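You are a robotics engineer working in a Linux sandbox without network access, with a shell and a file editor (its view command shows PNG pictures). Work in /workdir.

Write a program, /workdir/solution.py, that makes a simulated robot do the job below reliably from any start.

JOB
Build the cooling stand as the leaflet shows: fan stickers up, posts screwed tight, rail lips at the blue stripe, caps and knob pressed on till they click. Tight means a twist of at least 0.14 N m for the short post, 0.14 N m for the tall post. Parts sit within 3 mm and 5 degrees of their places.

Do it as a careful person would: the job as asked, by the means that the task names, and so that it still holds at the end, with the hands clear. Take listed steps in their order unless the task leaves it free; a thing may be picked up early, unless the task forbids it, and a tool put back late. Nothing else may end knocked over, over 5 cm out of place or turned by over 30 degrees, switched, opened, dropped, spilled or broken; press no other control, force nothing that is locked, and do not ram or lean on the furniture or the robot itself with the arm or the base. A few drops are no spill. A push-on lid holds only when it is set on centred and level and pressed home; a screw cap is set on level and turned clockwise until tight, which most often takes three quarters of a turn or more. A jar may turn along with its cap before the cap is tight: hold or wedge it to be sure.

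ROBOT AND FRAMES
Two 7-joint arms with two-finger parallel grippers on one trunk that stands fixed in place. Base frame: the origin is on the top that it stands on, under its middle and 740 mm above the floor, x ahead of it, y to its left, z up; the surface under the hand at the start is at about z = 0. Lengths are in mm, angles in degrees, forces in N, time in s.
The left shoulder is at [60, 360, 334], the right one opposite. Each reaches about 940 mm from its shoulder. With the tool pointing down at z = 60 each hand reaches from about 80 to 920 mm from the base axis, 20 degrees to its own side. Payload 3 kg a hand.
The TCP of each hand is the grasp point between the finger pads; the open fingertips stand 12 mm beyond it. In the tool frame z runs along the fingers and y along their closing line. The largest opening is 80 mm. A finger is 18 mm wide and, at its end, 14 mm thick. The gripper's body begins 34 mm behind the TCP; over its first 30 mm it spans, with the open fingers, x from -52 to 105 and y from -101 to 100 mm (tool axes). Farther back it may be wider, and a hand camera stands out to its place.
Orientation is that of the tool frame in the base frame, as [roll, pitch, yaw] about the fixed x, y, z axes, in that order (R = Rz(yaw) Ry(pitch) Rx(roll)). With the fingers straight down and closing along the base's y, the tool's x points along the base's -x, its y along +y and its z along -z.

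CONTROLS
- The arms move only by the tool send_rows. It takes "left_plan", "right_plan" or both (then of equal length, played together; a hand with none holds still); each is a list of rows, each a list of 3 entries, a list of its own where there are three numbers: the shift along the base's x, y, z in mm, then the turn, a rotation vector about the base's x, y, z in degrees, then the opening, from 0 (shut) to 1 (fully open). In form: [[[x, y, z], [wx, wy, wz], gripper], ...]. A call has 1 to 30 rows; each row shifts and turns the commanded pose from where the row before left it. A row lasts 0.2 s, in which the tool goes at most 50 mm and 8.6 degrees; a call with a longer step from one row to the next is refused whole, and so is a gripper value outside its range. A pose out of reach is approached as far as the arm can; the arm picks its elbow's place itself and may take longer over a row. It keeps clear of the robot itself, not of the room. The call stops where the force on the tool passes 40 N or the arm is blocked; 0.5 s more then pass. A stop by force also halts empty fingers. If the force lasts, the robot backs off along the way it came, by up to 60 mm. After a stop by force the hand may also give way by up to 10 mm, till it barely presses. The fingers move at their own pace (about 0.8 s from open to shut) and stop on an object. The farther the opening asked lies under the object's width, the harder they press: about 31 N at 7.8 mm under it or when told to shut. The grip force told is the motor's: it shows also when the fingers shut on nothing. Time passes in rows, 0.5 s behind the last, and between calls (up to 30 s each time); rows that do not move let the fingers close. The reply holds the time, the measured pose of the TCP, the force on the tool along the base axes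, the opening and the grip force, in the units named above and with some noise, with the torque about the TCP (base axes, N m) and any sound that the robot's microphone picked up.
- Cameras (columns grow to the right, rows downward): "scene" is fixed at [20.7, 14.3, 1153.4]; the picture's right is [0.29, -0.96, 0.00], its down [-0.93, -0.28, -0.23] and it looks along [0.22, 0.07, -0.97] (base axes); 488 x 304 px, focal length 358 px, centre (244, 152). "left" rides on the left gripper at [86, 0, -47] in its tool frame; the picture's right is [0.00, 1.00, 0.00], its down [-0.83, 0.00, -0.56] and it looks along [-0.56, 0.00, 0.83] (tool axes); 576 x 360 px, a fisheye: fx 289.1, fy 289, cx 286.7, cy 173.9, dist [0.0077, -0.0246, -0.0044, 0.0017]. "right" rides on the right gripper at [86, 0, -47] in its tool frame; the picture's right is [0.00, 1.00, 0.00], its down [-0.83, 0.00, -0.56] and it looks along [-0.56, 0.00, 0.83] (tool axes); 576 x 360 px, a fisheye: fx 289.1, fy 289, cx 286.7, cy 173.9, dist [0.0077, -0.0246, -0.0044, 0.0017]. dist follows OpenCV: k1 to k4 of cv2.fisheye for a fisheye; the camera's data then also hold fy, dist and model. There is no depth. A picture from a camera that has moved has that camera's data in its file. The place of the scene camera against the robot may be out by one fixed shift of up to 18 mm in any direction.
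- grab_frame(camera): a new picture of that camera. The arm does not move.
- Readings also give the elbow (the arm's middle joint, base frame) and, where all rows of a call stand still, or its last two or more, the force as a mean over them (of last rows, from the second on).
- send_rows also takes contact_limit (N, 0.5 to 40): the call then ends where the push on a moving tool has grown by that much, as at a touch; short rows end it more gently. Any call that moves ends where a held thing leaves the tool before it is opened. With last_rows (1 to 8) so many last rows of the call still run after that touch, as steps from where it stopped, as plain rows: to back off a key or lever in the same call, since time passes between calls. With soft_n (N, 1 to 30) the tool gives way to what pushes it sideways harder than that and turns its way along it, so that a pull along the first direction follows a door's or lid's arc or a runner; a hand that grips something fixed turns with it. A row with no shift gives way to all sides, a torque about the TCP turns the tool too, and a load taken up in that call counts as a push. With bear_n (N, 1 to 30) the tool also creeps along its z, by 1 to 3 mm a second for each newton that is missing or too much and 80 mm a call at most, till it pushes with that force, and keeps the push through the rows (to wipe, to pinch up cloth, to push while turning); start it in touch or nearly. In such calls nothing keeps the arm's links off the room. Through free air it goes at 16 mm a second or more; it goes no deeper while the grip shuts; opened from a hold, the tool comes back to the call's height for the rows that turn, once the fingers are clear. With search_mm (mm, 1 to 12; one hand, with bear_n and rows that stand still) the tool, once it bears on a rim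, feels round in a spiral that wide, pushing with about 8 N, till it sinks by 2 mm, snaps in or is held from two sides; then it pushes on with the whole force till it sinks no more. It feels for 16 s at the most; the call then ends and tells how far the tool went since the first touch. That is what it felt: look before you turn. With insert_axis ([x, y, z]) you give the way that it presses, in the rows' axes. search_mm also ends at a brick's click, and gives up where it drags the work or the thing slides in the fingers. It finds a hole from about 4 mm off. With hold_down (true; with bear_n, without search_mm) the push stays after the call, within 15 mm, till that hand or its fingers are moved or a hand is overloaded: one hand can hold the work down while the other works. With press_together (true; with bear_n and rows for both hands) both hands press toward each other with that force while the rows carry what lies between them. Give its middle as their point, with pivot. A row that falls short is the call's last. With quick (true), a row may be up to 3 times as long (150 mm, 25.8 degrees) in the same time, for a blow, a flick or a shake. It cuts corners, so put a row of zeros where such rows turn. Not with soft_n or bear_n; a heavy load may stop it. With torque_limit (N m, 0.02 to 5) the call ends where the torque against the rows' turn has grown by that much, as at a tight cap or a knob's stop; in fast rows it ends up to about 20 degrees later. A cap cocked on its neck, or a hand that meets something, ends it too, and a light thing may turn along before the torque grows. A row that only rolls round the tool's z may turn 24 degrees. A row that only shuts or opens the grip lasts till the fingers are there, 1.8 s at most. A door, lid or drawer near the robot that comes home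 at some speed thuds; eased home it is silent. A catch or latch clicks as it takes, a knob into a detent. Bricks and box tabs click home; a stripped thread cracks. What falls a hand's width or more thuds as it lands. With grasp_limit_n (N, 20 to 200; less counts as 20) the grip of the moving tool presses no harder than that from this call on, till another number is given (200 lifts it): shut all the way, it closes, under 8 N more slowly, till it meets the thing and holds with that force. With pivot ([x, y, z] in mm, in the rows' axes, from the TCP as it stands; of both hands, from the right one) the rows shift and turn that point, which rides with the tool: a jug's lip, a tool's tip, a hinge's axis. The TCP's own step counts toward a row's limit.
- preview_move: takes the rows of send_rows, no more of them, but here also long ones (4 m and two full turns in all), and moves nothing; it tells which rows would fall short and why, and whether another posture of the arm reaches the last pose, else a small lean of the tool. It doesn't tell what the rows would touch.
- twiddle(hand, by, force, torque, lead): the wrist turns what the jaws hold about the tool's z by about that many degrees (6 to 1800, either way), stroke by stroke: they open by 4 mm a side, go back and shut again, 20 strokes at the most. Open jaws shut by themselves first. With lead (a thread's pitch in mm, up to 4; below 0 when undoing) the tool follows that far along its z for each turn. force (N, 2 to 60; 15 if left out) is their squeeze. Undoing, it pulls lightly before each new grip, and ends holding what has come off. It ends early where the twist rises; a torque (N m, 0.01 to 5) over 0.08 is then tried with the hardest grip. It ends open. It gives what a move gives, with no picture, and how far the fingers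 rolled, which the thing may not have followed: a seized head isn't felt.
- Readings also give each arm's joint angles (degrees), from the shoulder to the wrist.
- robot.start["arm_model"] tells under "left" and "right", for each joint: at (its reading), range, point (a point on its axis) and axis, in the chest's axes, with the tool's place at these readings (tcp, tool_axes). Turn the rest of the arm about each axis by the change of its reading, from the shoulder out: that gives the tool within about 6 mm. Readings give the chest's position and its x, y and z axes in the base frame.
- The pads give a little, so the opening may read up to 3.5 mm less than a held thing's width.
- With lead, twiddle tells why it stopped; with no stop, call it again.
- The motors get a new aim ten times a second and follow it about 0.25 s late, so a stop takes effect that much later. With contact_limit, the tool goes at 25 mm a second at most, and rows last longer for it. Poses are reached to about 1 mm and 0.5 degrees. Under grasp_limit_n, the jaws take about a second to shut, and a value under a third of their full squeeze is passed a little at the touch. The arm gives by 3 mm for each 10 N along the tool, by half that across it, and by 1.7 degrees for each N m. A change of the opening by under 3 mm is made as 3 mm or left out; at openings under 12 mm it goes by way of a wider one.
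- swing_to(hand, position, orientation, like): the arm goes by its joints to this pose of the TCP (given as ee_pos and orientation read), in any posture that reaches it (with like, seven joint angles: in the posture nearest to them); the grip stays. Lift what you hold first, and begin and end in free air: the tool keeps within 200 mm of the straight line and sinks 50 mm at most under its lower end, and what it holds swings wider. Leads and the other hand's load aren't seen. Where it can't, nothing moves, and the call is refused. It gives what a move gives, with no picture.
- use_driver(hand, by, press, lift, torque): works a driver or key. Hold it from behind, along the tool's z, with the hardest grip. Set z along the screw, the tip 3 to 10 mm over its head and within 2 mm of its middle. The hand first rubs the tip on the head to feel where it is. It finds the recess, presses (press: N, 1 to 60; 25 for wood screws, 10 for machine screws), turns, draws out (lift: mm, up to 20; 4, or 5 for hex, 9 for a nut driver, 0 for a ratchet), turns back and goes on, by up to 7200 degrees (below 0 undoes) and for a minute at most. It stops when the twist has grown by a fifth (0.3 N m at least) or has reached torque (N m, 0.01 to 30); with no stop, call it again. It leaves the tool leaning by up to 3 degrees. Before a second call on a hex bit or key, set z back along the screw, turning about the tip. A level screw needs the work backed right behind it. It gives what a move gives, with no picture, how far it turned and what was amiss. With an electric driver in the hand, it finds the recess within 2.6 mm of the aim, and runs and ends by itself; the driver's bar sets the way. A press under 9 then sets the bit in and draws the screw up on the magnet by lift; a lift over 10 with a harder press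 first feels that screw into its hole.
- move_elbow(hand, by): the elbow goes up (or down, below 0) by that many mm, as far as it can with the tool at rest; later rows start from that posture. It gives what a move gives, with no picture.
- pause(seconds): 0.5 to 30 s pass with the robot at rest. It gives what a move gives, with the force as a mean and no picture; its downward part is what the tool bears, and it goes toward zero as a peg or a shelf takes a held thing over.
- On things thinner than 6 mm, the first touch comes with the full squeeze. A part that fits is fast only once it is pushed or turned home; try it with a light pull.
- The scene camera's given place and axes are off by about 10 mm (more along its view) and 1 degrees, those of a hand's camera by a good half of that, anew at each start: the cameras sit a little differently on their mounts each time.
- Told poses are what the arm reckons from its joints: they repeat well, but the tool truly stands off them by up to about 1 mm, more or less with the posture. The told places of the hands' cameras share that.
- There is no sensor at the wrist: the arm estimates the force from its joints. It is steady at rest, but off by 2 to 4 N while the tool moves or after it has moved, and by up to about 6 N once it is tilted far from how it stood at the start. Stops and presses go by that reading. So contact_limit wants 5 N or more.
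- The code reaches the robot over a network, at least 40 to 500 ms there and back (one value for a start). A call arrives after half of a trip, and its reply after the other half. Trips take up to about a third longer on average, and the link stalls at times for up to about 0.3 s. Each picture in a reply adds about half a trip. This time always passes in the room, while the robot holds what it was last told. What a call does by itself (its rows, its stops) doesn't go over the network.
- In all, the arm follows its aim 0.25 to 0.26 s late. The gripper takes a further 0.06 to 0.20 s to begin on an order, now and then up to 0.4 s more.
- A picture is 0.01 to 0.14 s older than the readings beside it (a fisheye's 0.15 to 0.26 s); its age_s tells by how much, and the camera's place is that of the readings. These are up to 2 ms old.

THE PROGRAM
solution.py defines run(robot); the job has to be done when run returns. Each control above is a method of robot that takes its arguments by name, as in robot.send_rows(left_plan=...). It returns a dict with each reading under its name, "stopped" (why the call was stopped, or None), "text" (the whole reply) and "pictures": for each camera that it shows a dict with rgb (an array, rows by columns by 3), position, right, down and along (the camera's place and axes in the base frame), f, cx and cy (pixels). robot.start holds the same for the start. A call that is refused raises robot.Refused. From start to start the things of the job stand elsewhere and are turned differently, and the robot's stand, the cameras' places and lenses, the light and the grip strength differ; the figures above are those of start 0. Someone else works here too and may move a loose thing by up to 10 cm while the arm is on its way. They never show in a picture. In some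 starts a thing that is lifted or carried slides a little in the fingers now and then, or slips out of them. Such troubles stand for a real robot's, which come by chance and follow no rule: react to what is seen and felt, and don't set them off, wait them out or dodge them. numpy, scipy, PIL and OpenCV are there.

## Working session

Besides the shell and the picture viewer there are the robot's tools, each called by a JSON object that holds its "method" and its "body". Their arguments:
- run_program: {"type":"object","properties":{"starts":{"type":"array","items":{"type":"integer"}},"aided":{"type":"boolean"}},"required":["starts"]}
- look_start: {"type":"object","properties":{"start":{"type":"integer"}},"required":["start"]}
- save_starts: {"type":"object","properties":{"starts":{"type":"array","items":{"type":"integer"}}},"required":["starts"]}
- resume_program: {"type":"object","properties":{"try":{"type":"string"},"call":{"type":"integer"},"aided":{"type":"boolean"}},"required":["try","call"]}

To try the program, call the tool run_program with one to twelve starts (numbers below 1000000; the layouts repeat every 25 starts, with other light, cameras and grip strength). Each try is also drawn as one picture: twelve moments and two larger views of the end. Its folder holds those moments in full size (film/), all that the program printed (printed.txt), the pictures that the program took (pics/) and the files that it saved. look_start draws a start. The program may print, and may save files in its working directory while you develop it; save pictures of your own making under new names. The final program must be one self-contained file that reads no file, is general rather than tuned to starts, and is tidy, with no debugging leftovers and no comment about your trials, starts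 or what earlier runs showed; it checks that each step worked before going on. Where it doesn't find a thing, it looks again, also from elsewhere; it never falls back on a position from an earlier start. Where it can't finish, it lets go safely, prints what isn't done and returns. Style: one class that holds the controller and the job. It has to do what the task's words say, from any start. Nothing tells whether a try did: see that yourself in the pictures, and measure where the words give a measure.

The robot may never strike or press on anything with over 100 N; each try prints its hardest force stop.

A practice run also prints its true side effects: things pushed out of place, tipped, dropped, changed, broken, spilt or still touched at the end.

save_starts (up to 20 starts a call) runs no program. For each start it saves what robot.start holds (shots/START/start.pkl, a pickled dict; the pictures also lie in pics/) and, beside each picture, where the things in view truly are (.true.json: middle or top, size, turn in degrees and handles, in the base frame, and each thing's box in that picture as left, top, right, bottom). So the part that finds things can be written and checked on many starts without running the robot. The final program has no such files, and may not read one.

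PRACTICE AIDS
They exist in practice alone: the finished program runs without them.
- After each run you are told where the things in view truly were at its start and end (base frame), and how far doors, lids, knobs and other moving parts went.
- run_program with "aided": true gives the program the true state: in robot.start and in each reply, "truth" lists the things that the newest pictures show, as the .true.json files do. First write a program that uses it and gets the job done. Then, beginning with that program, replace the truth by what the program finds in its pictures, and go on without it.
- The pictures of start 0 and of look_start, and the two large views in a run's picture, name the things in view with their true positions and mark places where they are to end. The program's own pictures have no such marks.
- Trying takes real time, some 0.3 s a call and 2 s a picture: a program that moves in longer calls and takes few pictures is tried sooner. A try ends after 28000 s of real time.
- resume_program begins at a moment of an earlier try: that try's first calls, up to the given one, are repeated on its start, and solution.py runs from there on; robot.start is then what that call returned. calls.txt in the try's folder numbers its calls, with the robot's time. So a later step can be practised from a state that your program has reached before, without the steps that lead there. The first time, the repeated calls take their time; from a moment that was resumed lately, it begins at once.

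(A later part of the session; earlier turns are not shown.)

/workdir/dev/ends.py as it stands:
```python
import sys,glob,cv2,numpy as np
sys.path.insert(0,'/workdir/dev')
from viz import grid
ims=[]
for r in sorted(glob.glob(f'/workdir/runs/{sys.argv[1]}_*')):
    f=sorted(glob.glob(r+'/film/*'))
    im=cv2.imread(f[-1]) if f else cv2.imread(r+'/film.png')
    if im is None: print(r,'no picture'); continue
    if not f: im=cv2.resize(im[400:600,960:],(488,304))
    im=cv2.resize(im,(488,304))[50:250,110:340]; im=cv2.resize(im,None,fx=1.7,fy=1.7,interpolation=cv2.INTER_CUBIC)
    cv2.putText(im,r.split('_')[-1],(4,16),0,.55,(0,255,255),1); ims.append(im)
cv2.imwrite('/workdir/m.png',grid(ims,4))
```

View /workdir/m.png

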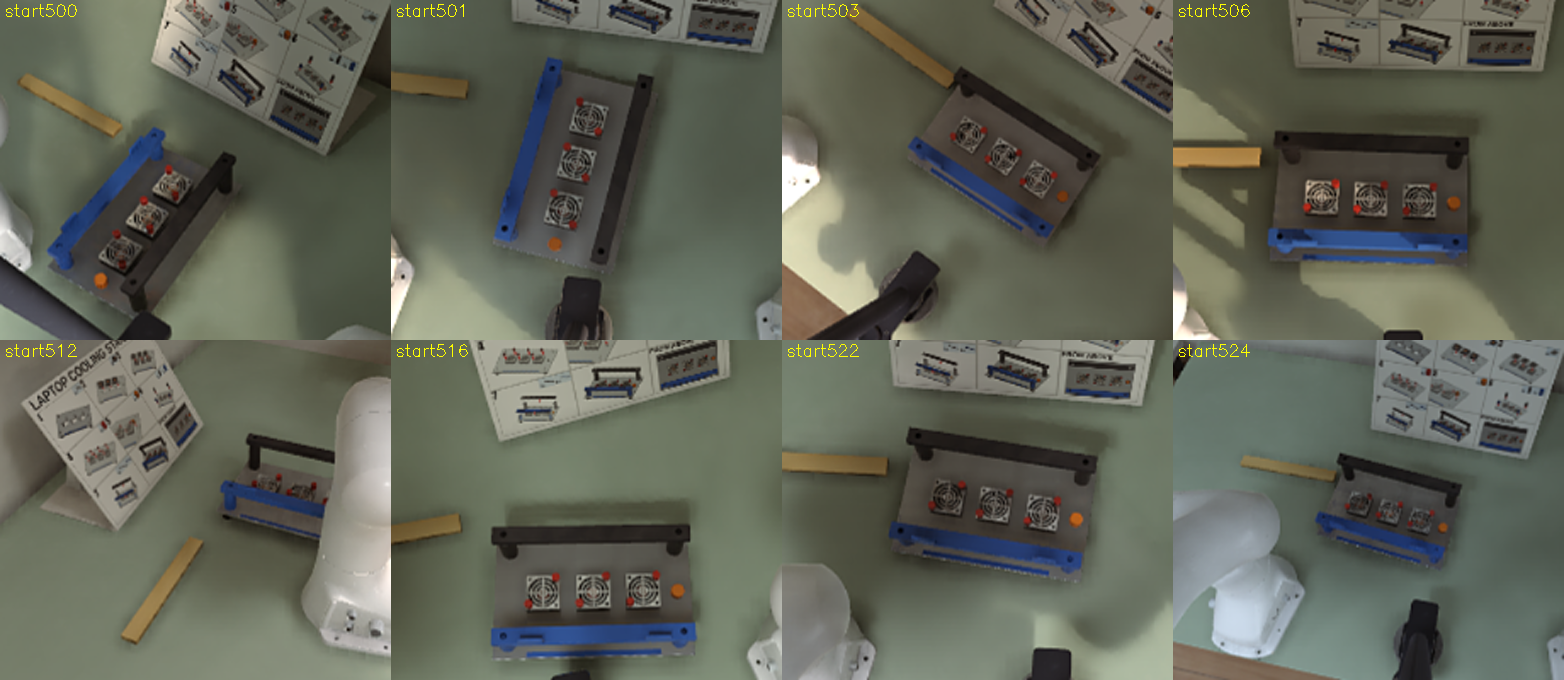

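{"method": "run_program", "body": {"starts": [602,604,605,608,609,613,617,621]}}

```text
start 602: the program ran to its end; ended at 2763 s after 1528 calls; force stops 0; side effects: none; picture: runs/041_start602/film.png
truly, at the start (base frame, mm): cooler plate middle [300.0, 250.0, 27.0], turned -90.0 degrees; small fan middle [224.0, 466.0, 8.0], turned -33.0 degrees; fan guard middle [360.0, 470.0, 16.0], turned -90.0 degrees; small fan middle [136.0, 542.0, 8.0], turned -133.0 degrees; fan guard middle [357.0, 553.0, 16.0], turned -92.0 degrees; small fan middle [46.0, 560.0, 8.0], turned 131.0 degrees; fan guard middle [353.0, 620.0, 16.0], turned -90.0 degrees; lipped rail middle [416.0, 561.0, 14.0], turned 90.0 degrees; plain rail middle [520.0, -38.0, 7.0], turned 176.0 degrees; pin cap middle [143.0, 144.0, 7.0], turned -120.0 degrees; pin cap middle [418.0, 79.0, 7.0], turned 170.0 degrees; pin cap middle [218.0, -16.0, 7.0], turned -135.0 degrees; pin cap middle [387.0, -136.0, 7.0], turned 160.0 degrees; pin cap middle [347.0, -69.0, 7.0], turned 70.0 degrees; short post middle [381.0, 20.0, 13.0], turned -47.0 degrees; short post middle [283.0, -61.0, 13.0], turned 160.0 degrees
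truly, at the end (base frame, mm): cooler plate middle [297.0, 249.0, 27.0], turned -88.0 degrees; small fan middle [294.0, 324.0, 32.0], turned -88.0 degrees; fan guard middle [294.0, 323.0, 43.0], turned -89.0 degrees; small fan middle [297.0, 249.0, 32.0], turned -179.0 degrees; fan guard middle [296.0, 248.0, 43.0], turned 2.0 degrees; small fan middle [298.0, 174.0, 32.0], turned 1.0 degrees; fan guard middle [298.0, 174.0, 43.0], turned -89.0 degrees; lipped rail middle [224.0, 246.0, 80.0], turned -89.0 degrees; plain rail middle [369.0, 251.0, 97.0], turned -89.0 degrees; pin cap middle [274.0, 343.0, 54.0], turned -134.0 degrees; pin cap middle [315.0, 304.0, 54.0], turned -174.0 degrees; pin cap middle [276.0, 268.0, 54.0], turned -119.0 degrees; pin cap middle [278.0, 193.0, 54.0], turned -154.0 degrees; pin cap middle [317.0, 229.0, 54.0], turned 106.0 degrees; pin cap middle [319.0, 154.0, 54.0], turned -115.0 degrees; short post middle [228.0, 119.0, 50.0], turned 49.0 degrees
the fan is not between the fingers
the short post bears a twist of 0.24 N m after 4.0 turns
the short post bears a twist of 0.23 N m after 3.9 turns
the tall post is no longer where it was
the tall post bears a twist of 0.22 N m after 3.9 turns
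the tall post seems to lie the other way round
the tall post bears a twist of 0.20 N m after 3.8 turns
The stand is built.

start 604: the program ran to its end; ended at 2388 s after 1298 calls; force stops 0; side effects: none; picture: runs/041_start604/film.png
truly, at the start (base frame, mm): cooler plate middle [257.0, 155.0, 27.0], turned -89.0 degrees; small fan middle [268.0, 359.0, 8.0], turned 4.0 degrees; fan guard middle [357.0, 362.0, 16.0], turned -91.0 degrees; small fan middle [144.0, 513.0, 8.0], turned -159.0 degrees; fan guard middle [363.0, 467.0, 16.0], turned -84.0 degrees; small fan middle [201.0, 607.0, 8.0], turned 107.0 degrees; fan guard middle [360.0, 540.0, 16.0], turned -90.0 degrees; lipped rail middle [468.0, 415.0, 14.0], turned -84.0 degrees; plain rail middle [469.0, -168.0, 7.0], turned -97.0 degrees; pin cap middle [243.0, -111.0, 7.0], turned -138.0 degrees; pin cap middle [402.0, -78.0, 7.0], turned 108.0 degrees; pin cap middle [298.0, -108.0, 7.0], turned -122.0 degrees; pin cap middle [278.0, -284.0, 7.0], turned 26.0 degrees; short post middle [395.0, -146.0, 13.0], turned -14.0 degrees; short post middle [316.0, -184.0, 13.0], turned 133.0 degrees; tall post middle [398.0, -246.0, 13.0], turned 110.0 degrees
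truly, at the end (base frame, mm): cooler plate middle [252.0, 154.0, 27.0], turned -90.0 degrees; small fan middle [252.0, 229.0, 32.0], turned 0.0 degrees; fan guard middle [252.0, 229.0, 43.0], turned -90.0 degrees; small fan middle [252.0, 155.0, 32.0], turned 180.0 degrees; fan guard middle [252.0, 155.0, 43.0], turned -90.0 degrees; small fan middle [252.0, 80.0, 32.0], turned 90.0 degrees; fan guard middle [252.0, 80.0, 43.0], turned -180.0 degrees; lipped rail middle [180.0, 155.0, 80.0], turned -90.0 degrees; plain rail middle [324.0, 155.0, 97.0], turned -90.0 degrees; pin cap middle [272.0, 59.0, 54.0], turned -92.0 degrees; pin cap middle [232.0, 249.0, 54.0], turned 102.0 degrees; pin cap middle [272.0, 209.0, 54.0], turned 138.0 degrees; pin cap middle [272.0, 134.0, 54.0], turned -146.0 degrees; pin cap middle [232.0, 174.0, 54.0], turned -92.0 degrees; pin cap middle [232.0, 99.0, 54.0], turned 86.0 degrees; short post middle [179.0, 282.0, 50.0], turned -87.0 degrees
the cap is no longer where it was
the right hand cannot come down
the short post bears a twist of 0.21 N m after 4.0 turns
the short post bears a twist of 0.20 N m after 3.9 turns
the tall post bears a twist of 0.23 N m after 3.9 turns
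the tall post bears a twist of 0.28 N m after 3.9 turns
The stand is built.

start 605: the program ran to its end; ended at 2683 s after 1335 calls; force stops 1, the hardest at 67 N; side effects: none; picture: runs/041_start605/film.png
truly, at the start (base frame, mm): cooler plate middle [289.0, 66.0, 27.0], turned -172.0 degrees; small fan middle [223.0, 235.0, 8.0], turned -168.0 degrees; fan guard middle [356.0, 254.0, 16.0], turned -95.0 degrees; small fan middle [218.0, 383.0, 8.0], turned -32.0 degrees; fan guard middle [363.0, 374.0, 16.0], turned -91.0 degrees; fan guard middle [360.0, 439.0, 16.0], turned -90.0 degrees; lipped rail middle [432.0, 354.0, 14.0], turned -94.0 degrees; plain rail middle [475.0, -344.0, 7.0], turned -88.0 degrees; pin cap middle [238.0, -144.0, 7.0], turned 166.0 degrees; pin cap middle [160.0, -127.0, 7.0], turned -92.0 degrees; pin cap middle [264.0, -195.0, 7.0], turned -160.0 degrees; pin cap middle [307.0, -253.0, 7.0], turned -150.0 degrees; pin cap middle [252.0, -366.0, 7.0], turned -45.0 degrees; short post middle [420.0, -133.0, 13.0], turned 138.0 degrees; short post middle [378.0, -203.0, 13.0], turned -87.0 degrees; tall post middle [307.0, -343.0, 38.0], turned -124.0 degrees
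truly, at the end (base frame, mm): cooler plate middle [293.0, 69.0, 27.0], turned -172.0 degrees; small fan middle [367.0, 80.0, 32.0], turned -171.0 degrees; fan guard middle [367.0, 80.0, 43.0], turned -81.0 degrees; small fan middle [293.0, 69.0, 32.0], turned 9.0 degrees; fan guard middle [293.0, 69.0, 43.0], turned -81.0 degrees; small fan middle [218.0, 58.0, 32.0], turned -82.0 degrees; fan guard middle [219.0, 58.0, 43.0], turned 98.0 degrees; lipped rail middle [283.0, 140.0, 80.0], turned -172.0 degrees; plain rail middle [302.0, -2.0, 97.0], turned 8.0 degrees; pin cap middle [384.0, 103.0, 54.0], turned -156.0 degrees; pin cap middle [350.0, 57.0, 54.0], turned -53.0 degrees; pin cap middle [309.0, 92.0, 54.0], turned -135.0 degrees; pin cap middle [276.0, 46.0, 54.0], turned -141.0 degrees; pin cap middle [202.0, 35.0, 54.0], turned -88.0 degrees; pin cap middle [235.0, 81.0, 54.0], turned 18.0 degrees; short post middle [408.0, 159.0, 50.0], turned -162.0 degrees
the fan is no longer where it was
the short post bears a twist of 0.24 N m after 4.1 turns
the short post slipped out of the right hand
the short post bears a twist of 0.22 N m after 3.8 turns
the tall post bears a twist of 0.41 N m after 3.9 turns
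the tall post slipped out of the left hand
the tall post bears a twist of 0.27 N m after 3.9 turns
The stand is built.

start 608: the program ran to its end; ended at 2649 s after 1245 calls; force stops 0; side effects: none; picture: runs/041_start608/film.png
truly, at the start (base frame, mm): cooler plate middle [249.0, -39.0, 27.0], turned -177.0 degrees; small fan middle [328.0, 117.0, 8.0], turned -85.0 degrees; fan guard middle [360.0, 220.0, 16.0], turned -90.0 degrees; small fan middle [175.0, 276.0, 8.0], turned -102.0 degrees; fan guard middle [366.0, 308.0, 16.0], turned -92.0 degrees; small fan middle [250.0, 360.0, 8.0], turned 91.0 degrees; fan guard middle [360.0, 384.0, 16.0], turned -96.0 degrees; lipped rail middle [421.0, 318.0, 14.0], turned 90.0 degrees; plain rail middle [524.0, -362.0, 7.0], turned -32.0 degrees; pin cap middle [209.0, -171.0, 7.0], turned 45.0 degrees; pin cap middle [194.0, -237.0, 7.0], turned 14.0 degrees; pin cap middle [312.0, -257.0, 7.0], turned 68.0 degrees; pin cap middle [273.0, -277.0, 7.0], turned -127.0 degrees; pin cap middle [174.0, -398.0, 7.0], turned -39.0 degrees; short post middle [203.0, -291.0, 13.0], turned 136.0 degrees; short post middle [348.0, -341.0, 26.0], turned -70.0 degrees
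truly, at the end (base frame, mm): cooler plate middle [251.0, -39.0, 27.0], turned -176.0 degrees; small fan middle [326.0, -35.0, 32.0], turned -86.0 degrees; fan guard middle [326.0, -35.0, 43.0], turned -86.0 degrees; small fan middle [176.0, -44.0, 32.0], turned -86.0 degrees; fan guard middle [251.0, -39.0, 43.0], turned -86.0 degrees; small fan middle [251.0, -40.0, 32.0], turned 94.0 degrees; fan guard middle [176.0, -45.0, 43.0], turned -176.0 degrees; lipped rail middle [247.0, 32.0, 80.0], turned -176.0 degrees; plain rail middle [257.0, -112.0, 97.0], turned 4.0 degrees; pin cap middle [345.0, -13.0, 54.0], turned 64.0 degrees; pin cap middle [270.0, -18.0, 54.0], turned -102.0 degrees; pin cap middle [233.0, -61.0, 54.0], turned 33.0 degrees; pin cap middle [307.0, -56.0, 54.0], turned 73.0 degrees; pin cap middle [195.0, -23.0, 54.0], turned -124.0 degrees; pin cap middle [158.0, -66.0, 54.0], turned -98.0 degrees; short post middle [119.0, 24.0, 50.0], turned -4.0 degrees
the short post bears a twist of 0.28 N m after 3.9 turns
the short post bears a twist of 0.19 N m after 3.9 turns
the tall post bears a twist of 0.23 N m after 3.9 turns
the tall post bears a twist of 0.23 N m after 3.8 turns
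the plain rail is no longer where it was
The stand is built.

start 609: the program ran to its end; ended at 2003 s after 1055 calls; force stops 0; side effects: none; picture: runs/041_start609/film.png
truly, at the start (base frame, mm): cooler plate middle [272.0, 38.0, 27.0], turned 7.0 degrees; small fan middle [218.0, 193.0, 8.0], turned -86.0 degrees; fan guard middle [360.0, 270.0, 16.0], turned -90.0 degrees; small fan middle [283.0, 276.0, 8.0], turned -125.0 degrees; fan guard middle [361.0, 367.0, 16.0], turned -91.0 degrees; small fan middle [286.0, 417.0, 8.0], turned 68.0 degrees; fan guard middle [360.0, 440.0, 16.0], turned -90.0 degrees; lipped rail middle [422.0, 381.0, 14.0], turned -93.0 degrees; plain rail middle [556.0, -230.0, 7.0], turned -170.0 degrees; pin cap middle [343.0, -130.0, 7.0], turned -3.0 degrees; pin cap middle [379.0, -180.0, 7.0], turned 107.0 degrees; pin cap middle [307.0, -223.0, 7.0], turned 88.0 degrees; pin cap middle [304.0, -297.0, 7.0], turned 2.0 degrees; pin cap middle [267.0, -258.0, 7.0], turned 89.0 degrees; short post middle [231.0, -112.0, 26.0], turned -108.0 degrees; short post middle [362.0, -254.0, 13.0], turned -123.0 degrees
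truly, at the end (base frame, mm): cooler plate middle [266.0, 41.0, 27.0], turned 8.0 degrees; small fan middle [192.0, 32.0, 32.0], turned -82.0 degrees; fan guard middle [192.0, 31.0, 43.0], turned -82.0 degrees; small fan middle [267.0, 41.0, 32.0], turned -172.0 degrees; fan guard middle [266.0, 41.0, 43.0], turned -82.0 degrees; small fan middle [341.0, 50.0, 32.0], turned -173.0 degrees; fan guard middle [341.0, 50.0, 43.0], turned -173.0 degrees; lipped rail middle [275.0, -31.0, 80.0], turned 8.0 degrees; plain rail middle [257.0, 113.0, 97.0], turned -173.0 degrees; pin cap middle [175.0, 8.0, 54.0], turned -11.0 degrees; pin cap middle [209.0, 53.0, 54.0], turned 159.0 degrees; pin cap middle [249.0, 18.0, 54.0], turned 96.0 degrees; pin cap middle [358.0, 73.0, 54.0], turned 98.0 degrees; pin cap middle [323.0, 28.0, 54.0], turned 25.0 degrees; pin cap middle [283.0, 63.0, 54.0], turned 111.0 degrees; short post middle [149.0, -47.0, 50.0], turned -115.0 degrees
the short post bears a twist of 0.31 N m after 3.9 turns
the short post bears a twist of 0.22 N m after 3.9 turns
the tall post bears a twist of 0.23 N m after 3.9 turns
the tall post bears a twist of 0.24 N m after 3.9 turns
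The stand is built.

start 613: the program ran to its end; ended at 2213 s after 1193 calls; force stops 0; side effects: none; picture: runs/041_start613/film.png
truly, at the start (base frame, mm): cooler plate middle [303.0, 49.0, 27.0], turned -91.0 degrees; small fan middle [249.0, 273.0, 8.0], turned -82.0 degrees; fan guard middle [360.0, 267.0, 16.0], turned -92.0 degrees; small fan middle [254.0, 366.0, 8.0], turned -96.0 degrees; fan guard middle [358.0, 370.0, 16.0], turned -89.0 degrees; small fan middle [241.0, 485.0, 8.0], turned -71.0 degrees; fan guard middle [360.0, 440.0, 16.0], turned -90.0 degrees; lipped rail middle [454.0, 378.0, 14.0], turned -89.0 degrees; plain rail middle [575.0, -243.0, 7.0], turned -67.0 degrees; pin cap middle [255.0, -155.0, 7.0], turned 178.0 degrees; pin cap middle [314.0, -144.0, 7.0], turned -2.0 degrees; pin cap middle [352.0, -178.0, 7.0], turned -154.0 degrees; pin cap middle [245.0, -414.0, 7.0], turned 24.0 degrees; short post middle [208.0, -176.0, 26.0], turned -82.0 degrees; short post middle [449.0, -255.0, 13.0], turned 62.0 degrees; tall post middle [395.0, -359.0, 13.0], turned 101.0 degrees
truly, at the end (base frame, mm): cooler plate middle [301.0, 51.0, 27.0], turned -91.0 degrees; small fan middle [303.0, 126.0, 32.0], turned -91.0 degrees; fan guard middle [303.0, 127.0, 43.0], turned -91.0 degrees; small fan middle [301.0, 51.0, 32.0], turned -91.0 degrees; fan guard middle [301.0, 52.0, 43.0], turned -92.0 degrees; small fan middle [300.0, -23.0, 32.0], turned -1.0 degrees; fan guard middle [300.0, -23.0, 43.0], turned 179.0 degrees; lipped rail middle [229.0, 53.0, 80.0], turned -91.0 degrees; plain rail middle [373.0, 51.0, 97.0], turned -91.0 degrees; pin cap middle [322.0, 106.0, 54.0], turned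 -153.0 degrees; pin cap middle [282.0, 72.0, 54.0], turned -102.0 degrees; pin cap middle [283.0, 147.0, 54.0], turned 27.0 degrees; pin cap middle [321.0, 31.0, 54.0], turned -140.0 degrees; pin cap middle [319.0, -44.0, 54.0], turned -29.0 degrees; pin cap middle [280.0, -3.0, 54.0], turned -52.0 degrees; short post middle [232.0, 181.0, 50.0], turned 175.0 degrees
the cap is not between the fingers
the short post bears a twist of 0.40 N m after 3.9 turns
the short post bears a twist of 0.32 N m after 3.9 turns
the tall post bears a twist of 0.21 N m after 3.9 turns
the tall post bears a twist of 0.32 N m after 3.9 turns
The stand is built.

start 617: the program ran to its end; ended at 2158 s after 1169 calls; force stops 0; side effects: none; picture: runs/041_start617/film.png
truly, at the start (base frame, mm): cooler plate middle [237.0, 0.0, 27.0], turned 15.0 degrees; small fan middle [137.0, 203.0, 8.0], turned 3.0 degrees; fan guard middle [360.0, 170.0, 16.0], turned -90.0 degrees; small fan middle [213.0, 199.0, 8.0], turned -110.0 degrees; fan guard middle [363.0, 274.0, 16.0], turned -89.0 degrees; small fan middle [169.0, 293.0, 8.0], turned -31.0 degrees; fan guard middle [360.0, 340.0, 16.0], turned -90.0 degrees; lipped rail middle [436.0, 253.0, 14.0], turned -90.0 degrees; plain rail middle [568.0, -373.0, 7.0], turned 162.0 degrees; pin cap middle [331.0, -169.0, 7.0], turned -168.0 degrees; pin cap middle [381.0, -306.0, 7.0], turned 88.0 degrees; pin cap middle [335.0, -416.0, 7.0], turned -86.0 degrees; pin cap middle [339.0, -355.0, 7.0], turned -7.0 degrees; short post middle [273.0, -199.0, 13.0], turned 179.0 degrees; short post middle [332.0, -248.0, 26.0], turned -121.0 degrees; tall post middle [375.0, -445.0, 13.0], turned -86.0 degrees
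truly, at the end (base frame, mm): cooler plate middle [233.0, -1.0, 27.0], turned 14.0 degrees; small fan middle [233.0, 0.0, 32.0], turned 14.0 degrees; fan guard middle [161.0, -19.0, 43.0], turned -166.0 degrees; small fan middle [161.0, -18.0, 32.0], turned -76.0 degrees; fan guard middle [234.0, 0.0, 43.0], turned -76.0 degrees; small fan middle [306.0, 17.0, 32.0], turned -76.0 degrees; fan guard middle [306.0, 17.0, 43.0], turned -76.0 degrees; lipped rail middle [250.0, -71.0, 80.0], turned 14.0 degrees; plain rail middle [216.0, 69.0, 97.0], turned -166.0 degrees; pin cap middle [146.0, -43.0, 54.0], turned -168.0 degrees; pin cap middle [320.0, 42.0, 54.0], turned -33.0 degrees; pin cap middle [175.0, 5.0, 54.0], turned 87.0 degrees; pin cap middle [248.0, 24.0, 54.0], turned -146.0 degrees; pin cap middle [219.0, -25.0, 54.0], turned -7.0 degrees; pin cap middle [291.0, -7.0, 54.0], turned -174.0 degrees; short post middle [375.0, -39.0, 50.0], turned 70.0 degrees
the fan is no longer where it was
the short post bears a twist of 0.21 N m after 3.9 turns
the short post bears a twist of 0.23 N m after 3.9 turns
the tall post bears a twist of 0.26 N m after 3.9 turns
the tall post bears a twist of 0.23 N m after 3.9 turns
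The stand is built.

start 621: the program ran to its end; ended at 2543 s after 1350 calls; force stops 0; side effects: none; picture: runs/041_start621/film.png
truly, at the start (base frame, mm): cooler plate middle [262.0, -27.0, 27.0], turned 12.0 degrees; small fan middle [177.0, 140.0, 8.0], turned 89.0 degrees; fan guard middle [363.0, 160.0, 16.0], turned -82.0 degrees; small fan middle [153.0, 257.0, 8.0], turned 175.0 degrees; fan guard middle [357.0, 273.0, 16.0], turned -89.0 degrees; small fan middle [283.0, 329.0, 8.0], turned 63.0 degrees; fan guard middle [360.0, 340.0, 16.0], turned -90.0 degrees; lipped rail middle [462.0, 258.0, 14.0], turned -91.0 degrees; plain rail middle [495.0, -397.0, 7.0], turned -75.0 degrees; pin cap middle [362.0, -189.0, 7.0], turned 39.0 degrees; pin cap middle [188.0, -187.0, 7.0], turned -38.0 degrees; pin cap middle [324.0, -334.0, 7.0], turned 58.0 degrees; pin cap middle [253.0, -294.0, 7.0], turned 78.0 degrees; pin cap middle [255.0, -425.0, 7.0], turned 107.0 degrees; short post middle [206.0, -264.0, 13.0], turned -121.0 degrees; short post middle [398.0, -397.0, 13.0], turned -110.0 degrees
truly, at the end (base frame, mm): cooler plate middle [260.0, -25.0, 27.0], turned 13.0 degrees; small fan middle [187.0, -42.0, 32.0], turned 103.0 degrees; fan guard middle [188.0, -41.0, 43.0], turned -77.0 degrees; small fan middle [333.0, -9.0, 32.0], turned -78.0 degrees; fan guard middle [261.0, -25.0, 43.0], turned -77.0 degrees; small fan middle [261.0, -26.0, 32.0], turned 13.0 degrees; fan guard middle [334.0, -9.0, 43.0], turned -77.0 degrees; lipped rail middle [277.0, -94.0, 80.0], turned 13.0 degrees; plain rail middle [245.0, 46.0, 97.0], turned 13.0 degrees; pin cap middle [202.0, -18.0, 54.0], turned 37.0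 degrees; pin cap middle [172.0, -65.0, 54.0], turned -24.0 degrees; pin cap middle [276.0, -1.0, 54.0], turned 47.0 degrees; pin cap middle [245.0, -49.0, 54.0], turned 123.0 degrees; pin cap middle [318.0, -32.0, 54.0], turned 50.0 degrees; pin cap middle [349.0, 15.0, 54.0], turned 129.0 degrees; short post middle [151.0, -123.0, 50.0], turned -29.0 degrees
the right hand was held up
the right hand was held up
the left hand was held up
the left hand was held up
the short post bears a twist of 0.25 N m after 3.9 turns
the short post slipped out of the right hand
the short post bears a twist of 0.20 N m after 3.9 turns
the tall post bears a twist of 0.23 N m after 3.8 turns
something is in the way of setting the tall post down
something is in the way of setting the tall post down
something is in the way of setting the tall post down
something is in the way of setting the tall post down
something is in the way of setting the tall post down
the tall post bears a twist of 0.29 N m after 3.9 turns
The stand is built.
```

```bash
cd /workdir && python dev/ends.py 041 && grep -n -i -E "stop|block" runs/041_start605/calls.txt | head -20; echo ----; grep -n -i -E "block|short" runs/041_start621/calls.txt | head -20; head -5 runs/041_start621/calls.txt
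```

```text
----
1 0.9 s send_rows
2 2.4 s swing_to
3 3.6 s swing_to
4 4.8 s swing_to
5 7.4 s swing_to
```

View /workdir/m.png

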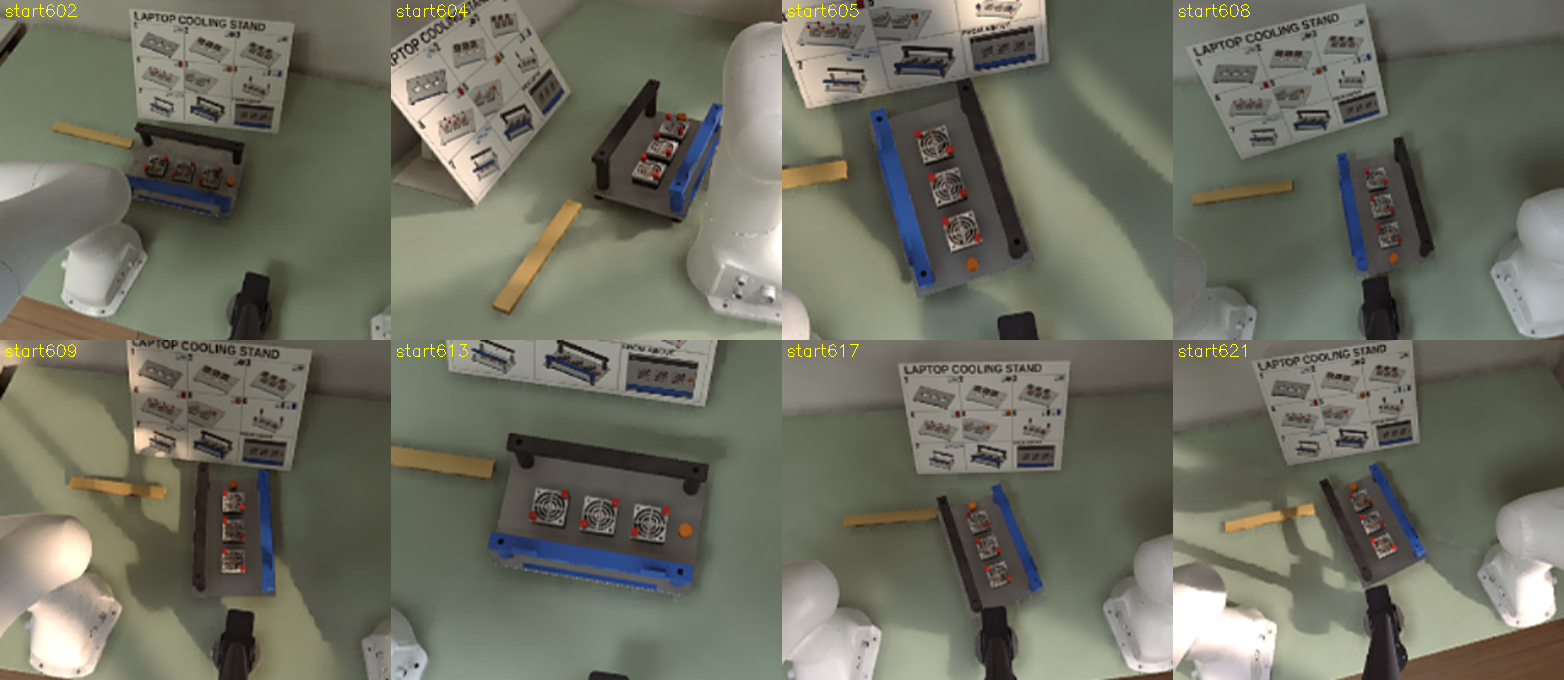

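```bash
cd /workdir && cat > /tmp/chk.py <<'E'
import numpy as np
D={
602:dict(p=(297,249,-88),f=[(294,324,-88),(297,249,-179),(298,174,1)],g=[(294,323,-89),(296,248,2),(298,174,-89)],l=(224,246,-89),r=(369,251,-89),c=[(274,343),(315,304),(276,268),(278,193),(317,229),(319,154)],s=(228,119)),
604:dict(p=(252,154,-90),f=[(252,229,0),(252,155,180),(252,80,90)],g=[(252,229,-90),(252,155,-90),(252,80,-180)],l=(180,155,-90),r=(324,155,-90),c=[(272,59),(232,249),(272,209),(272,134),(232,174),(232,99)],s=(179,282)),
605:dict(p=(293,69,-172),f=[(367,80,-171),(293,69,9),(218,58,-82)],g=[(367,80,-81),(293,69,-81),(219,58,98)],l=(283,140,-172),r=(302,-2,8),c=[(384,103),(350,57),(309,92),(276,46),(202,35),(235,81)],s=(408,159)),
608:dict(p=(251,-39,-176),f=[(326,-35,-86),(176,-44,-86),(251,-40,94)],g=[(326,-35,-86),(251,-39,-86),(176,-45,-176)],l=(247,32,-176),r=(257,-112,4),c=[(345,-13),(270,-18),(233,-61),(307,-56),(195,-23),(158,-66)],s=(119,24)),
609:dict(p=(266,41,8),f=[(192,32,-82),(267,41,-172),(341,50,-173)],g=[(192,31,-82),(266,41,-82),(341,50,-173)],l=(275,-31,8),r=(257,113,-173),c=[(175,8),(209,53),(249,18),(358,73),(323,28),(283,63)],s=(149,-47)),
613:dict(p=(301,51,-91),f=[(303,126,-91),(301,51,-91),(300,-23,-1)],g=[(303,127,-91),(301,52,-92),(300,-23,179)],l=(229,53,-91),r=(373,51,-91),c=[(322,106),(282,72),(283,147),(321,31),(319,-44),(280,-3)],s=(232,181)),
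617:dict(p=(233,-1,14),f=[(233,0,14),(161,-18,-76),(306,17,-76)],g=[(161,-19,-166),(234,0,-76),(306,17,-76)],l=(250,-71,14),r=(216,69,-166),c=[(146,-43),(320,42),(175,5),(248,24),(219,-25),(291,-7)],s=(375,-39)),
621:dict(p=(260,-25,13),f=[(187,-42,103),(333,-9,-78),(261,-26,13)],g=[(188,-41,-77),(261,-25,-77),(334,-9,-77)],l=(277,-94,13),r=(245,46,13),c=[(202,-18),(172,-65),(276,-1),(245,-49),(318,-32),(349,15)],s=(151,-123)),
}
for k,d in D.items():
    x,y,a=d['p']; t=np.radians(a); R=np.array([[np.cos(t),np.sin(t)],[-np.sin(t),np.cos(t)]])
    loc=lambda q:R@(np.array(q[:2])-(x,y))
    off=lambda q,P:min(np.linalg.norm(loc(q)-p) for p in np.array(P,float))
    ang=lambda q,m:abs((q[2]-a+m/2)%m-m/2)
    F=[(-75,0),(0,0),(75,0)]; C=[(u+s*20,s*20) for u in(-75,0,75) for s in(1,-1)]
    print(k,'fans/guards %.1f mm %.0f deg'%(max(off(q,F) for q in d['f']+d['g']),max(ang(q,90) for q in d['f']+d['g'])),
      'caps %.1f'%max(off(q,C) for q in d['c']),'lipped %.1f mm %.0f deg'%(off(d['l'],[(0,-72)]),ang(d['l'],360)),
      'plain %.1f mm %.0f deg'%(off(d['r'],[(0,72)]),ang(d['r'],180)),'post %.1f'%off(d['s'],[(128,-72),(-128,-72)]))
E
python /tmp/chk.py; grep -n -E "held up|in the way of setting|cannot come down" solution.py; ls runs/041_start621/pics | wc -l; ls runs/041_start605/pics | wc -l; cat runs/041_start605/printed.txt; md5sum solution.py runs/041_start6*/solution.py runs/040_start5*/solution.py | awk '{print $1}' | sort | uniq -c
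```

```text
602 fans/guards 1.6 mm 1 deg caps 1.5 lipped 1.2 mm 1 deg plain 0.5 mm 1 deg post 1.6
604 fans/guards 1.0 mm 0 deg caps 0.0 lipped 1.0 mm 0 deg plain 1.0 mm 0 deg post 1.0
605 fans/guards 0.9 mm 1 deg caps 1.1 lipped 0.3 mm 0 deg plain 1.1 mm 0 deg post 1.9
608 fans/guards 1.2 mm 0 deg caps 0.9 lipped 1.3 mm 0 deg plain 1.5 mm 0 deg post 0.7
609 fans/guards 1.6 mm 1 deg caps 1.2 lipped 1.2 mm 0 deg plain 1.2 mm 1 deg post 1.1
613 fans/guards 1.2 mm 1 deg caps 0.9 lipped 0.7 mm 0 deg plain 1.3 mm 0 deg post 1.1
617 fans/guards 1.4 mm 0 deg caps 0.9 lipped 0.4 mm 0 deg plain 0.4 mm 0 deg post 1.0
621 fans/guards 1.4 mm 1 deg caps 1.3 lipped 1.4 mm 0 deg plain 1.5 mm 0 deg post 1.1
507:    """The part's pose when it is let go: at rest, unless the hand cannot come down that far."""
1110:                raise RuntimeError(f'the {hand} hand was held up')
1815:                raise RuntimeError(f'the {hand} hand cannot come down')
1947:            raise RuntimeError(f'something is in the way of setting the {part.kind} down')
294
334
the fan is no longer where it was
the short post bears a twist of 0.24 N m after 4.1 turns
the short post slipped out of the right hand
the short post bears a twist of 0.22 N m after 3.8 turns
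the tall post bears a twist of 0.41 N m after 3.9 turns
the tall post slipped out of the left hand
the tall post bears a twist of 0.27 N m after 3.9 turns
The stand is built.
     17 9b07123ac5ff4fc156d98fe5035f726a
```

```bash
cd /workdir && wc -l solution.py && grep -n -E "^class |^def run|^import |^from " solution.py && grep -n -i -E "open\(|pickle|np\.load|imread|imwrite|truth|debug|TODO|trial|start [0-9]|run 0[0-9]|sleep" solution.py; awk 'length>120' solution.py | wc -l; python -m pyflakes solution.py 2>&1 | head
```

```text
2175 solution.py
6:import heapq
7:import itertools
8:from operator import attrgetter
9:from types import SimpleNamespace as Record
11:import cv2
12:import numpy as np
13:from numpy.linalg import inv, norm
14:from scipy.optimize import least_squares
15:from scipy.spatial.distance import cdist
16:from scipy.spatial.transform import Rotation
17:from scipy.stats import qmc
1028:class StandBuilder:
2174:def run(robot):
0
python3.13: No module named pyflakes
```

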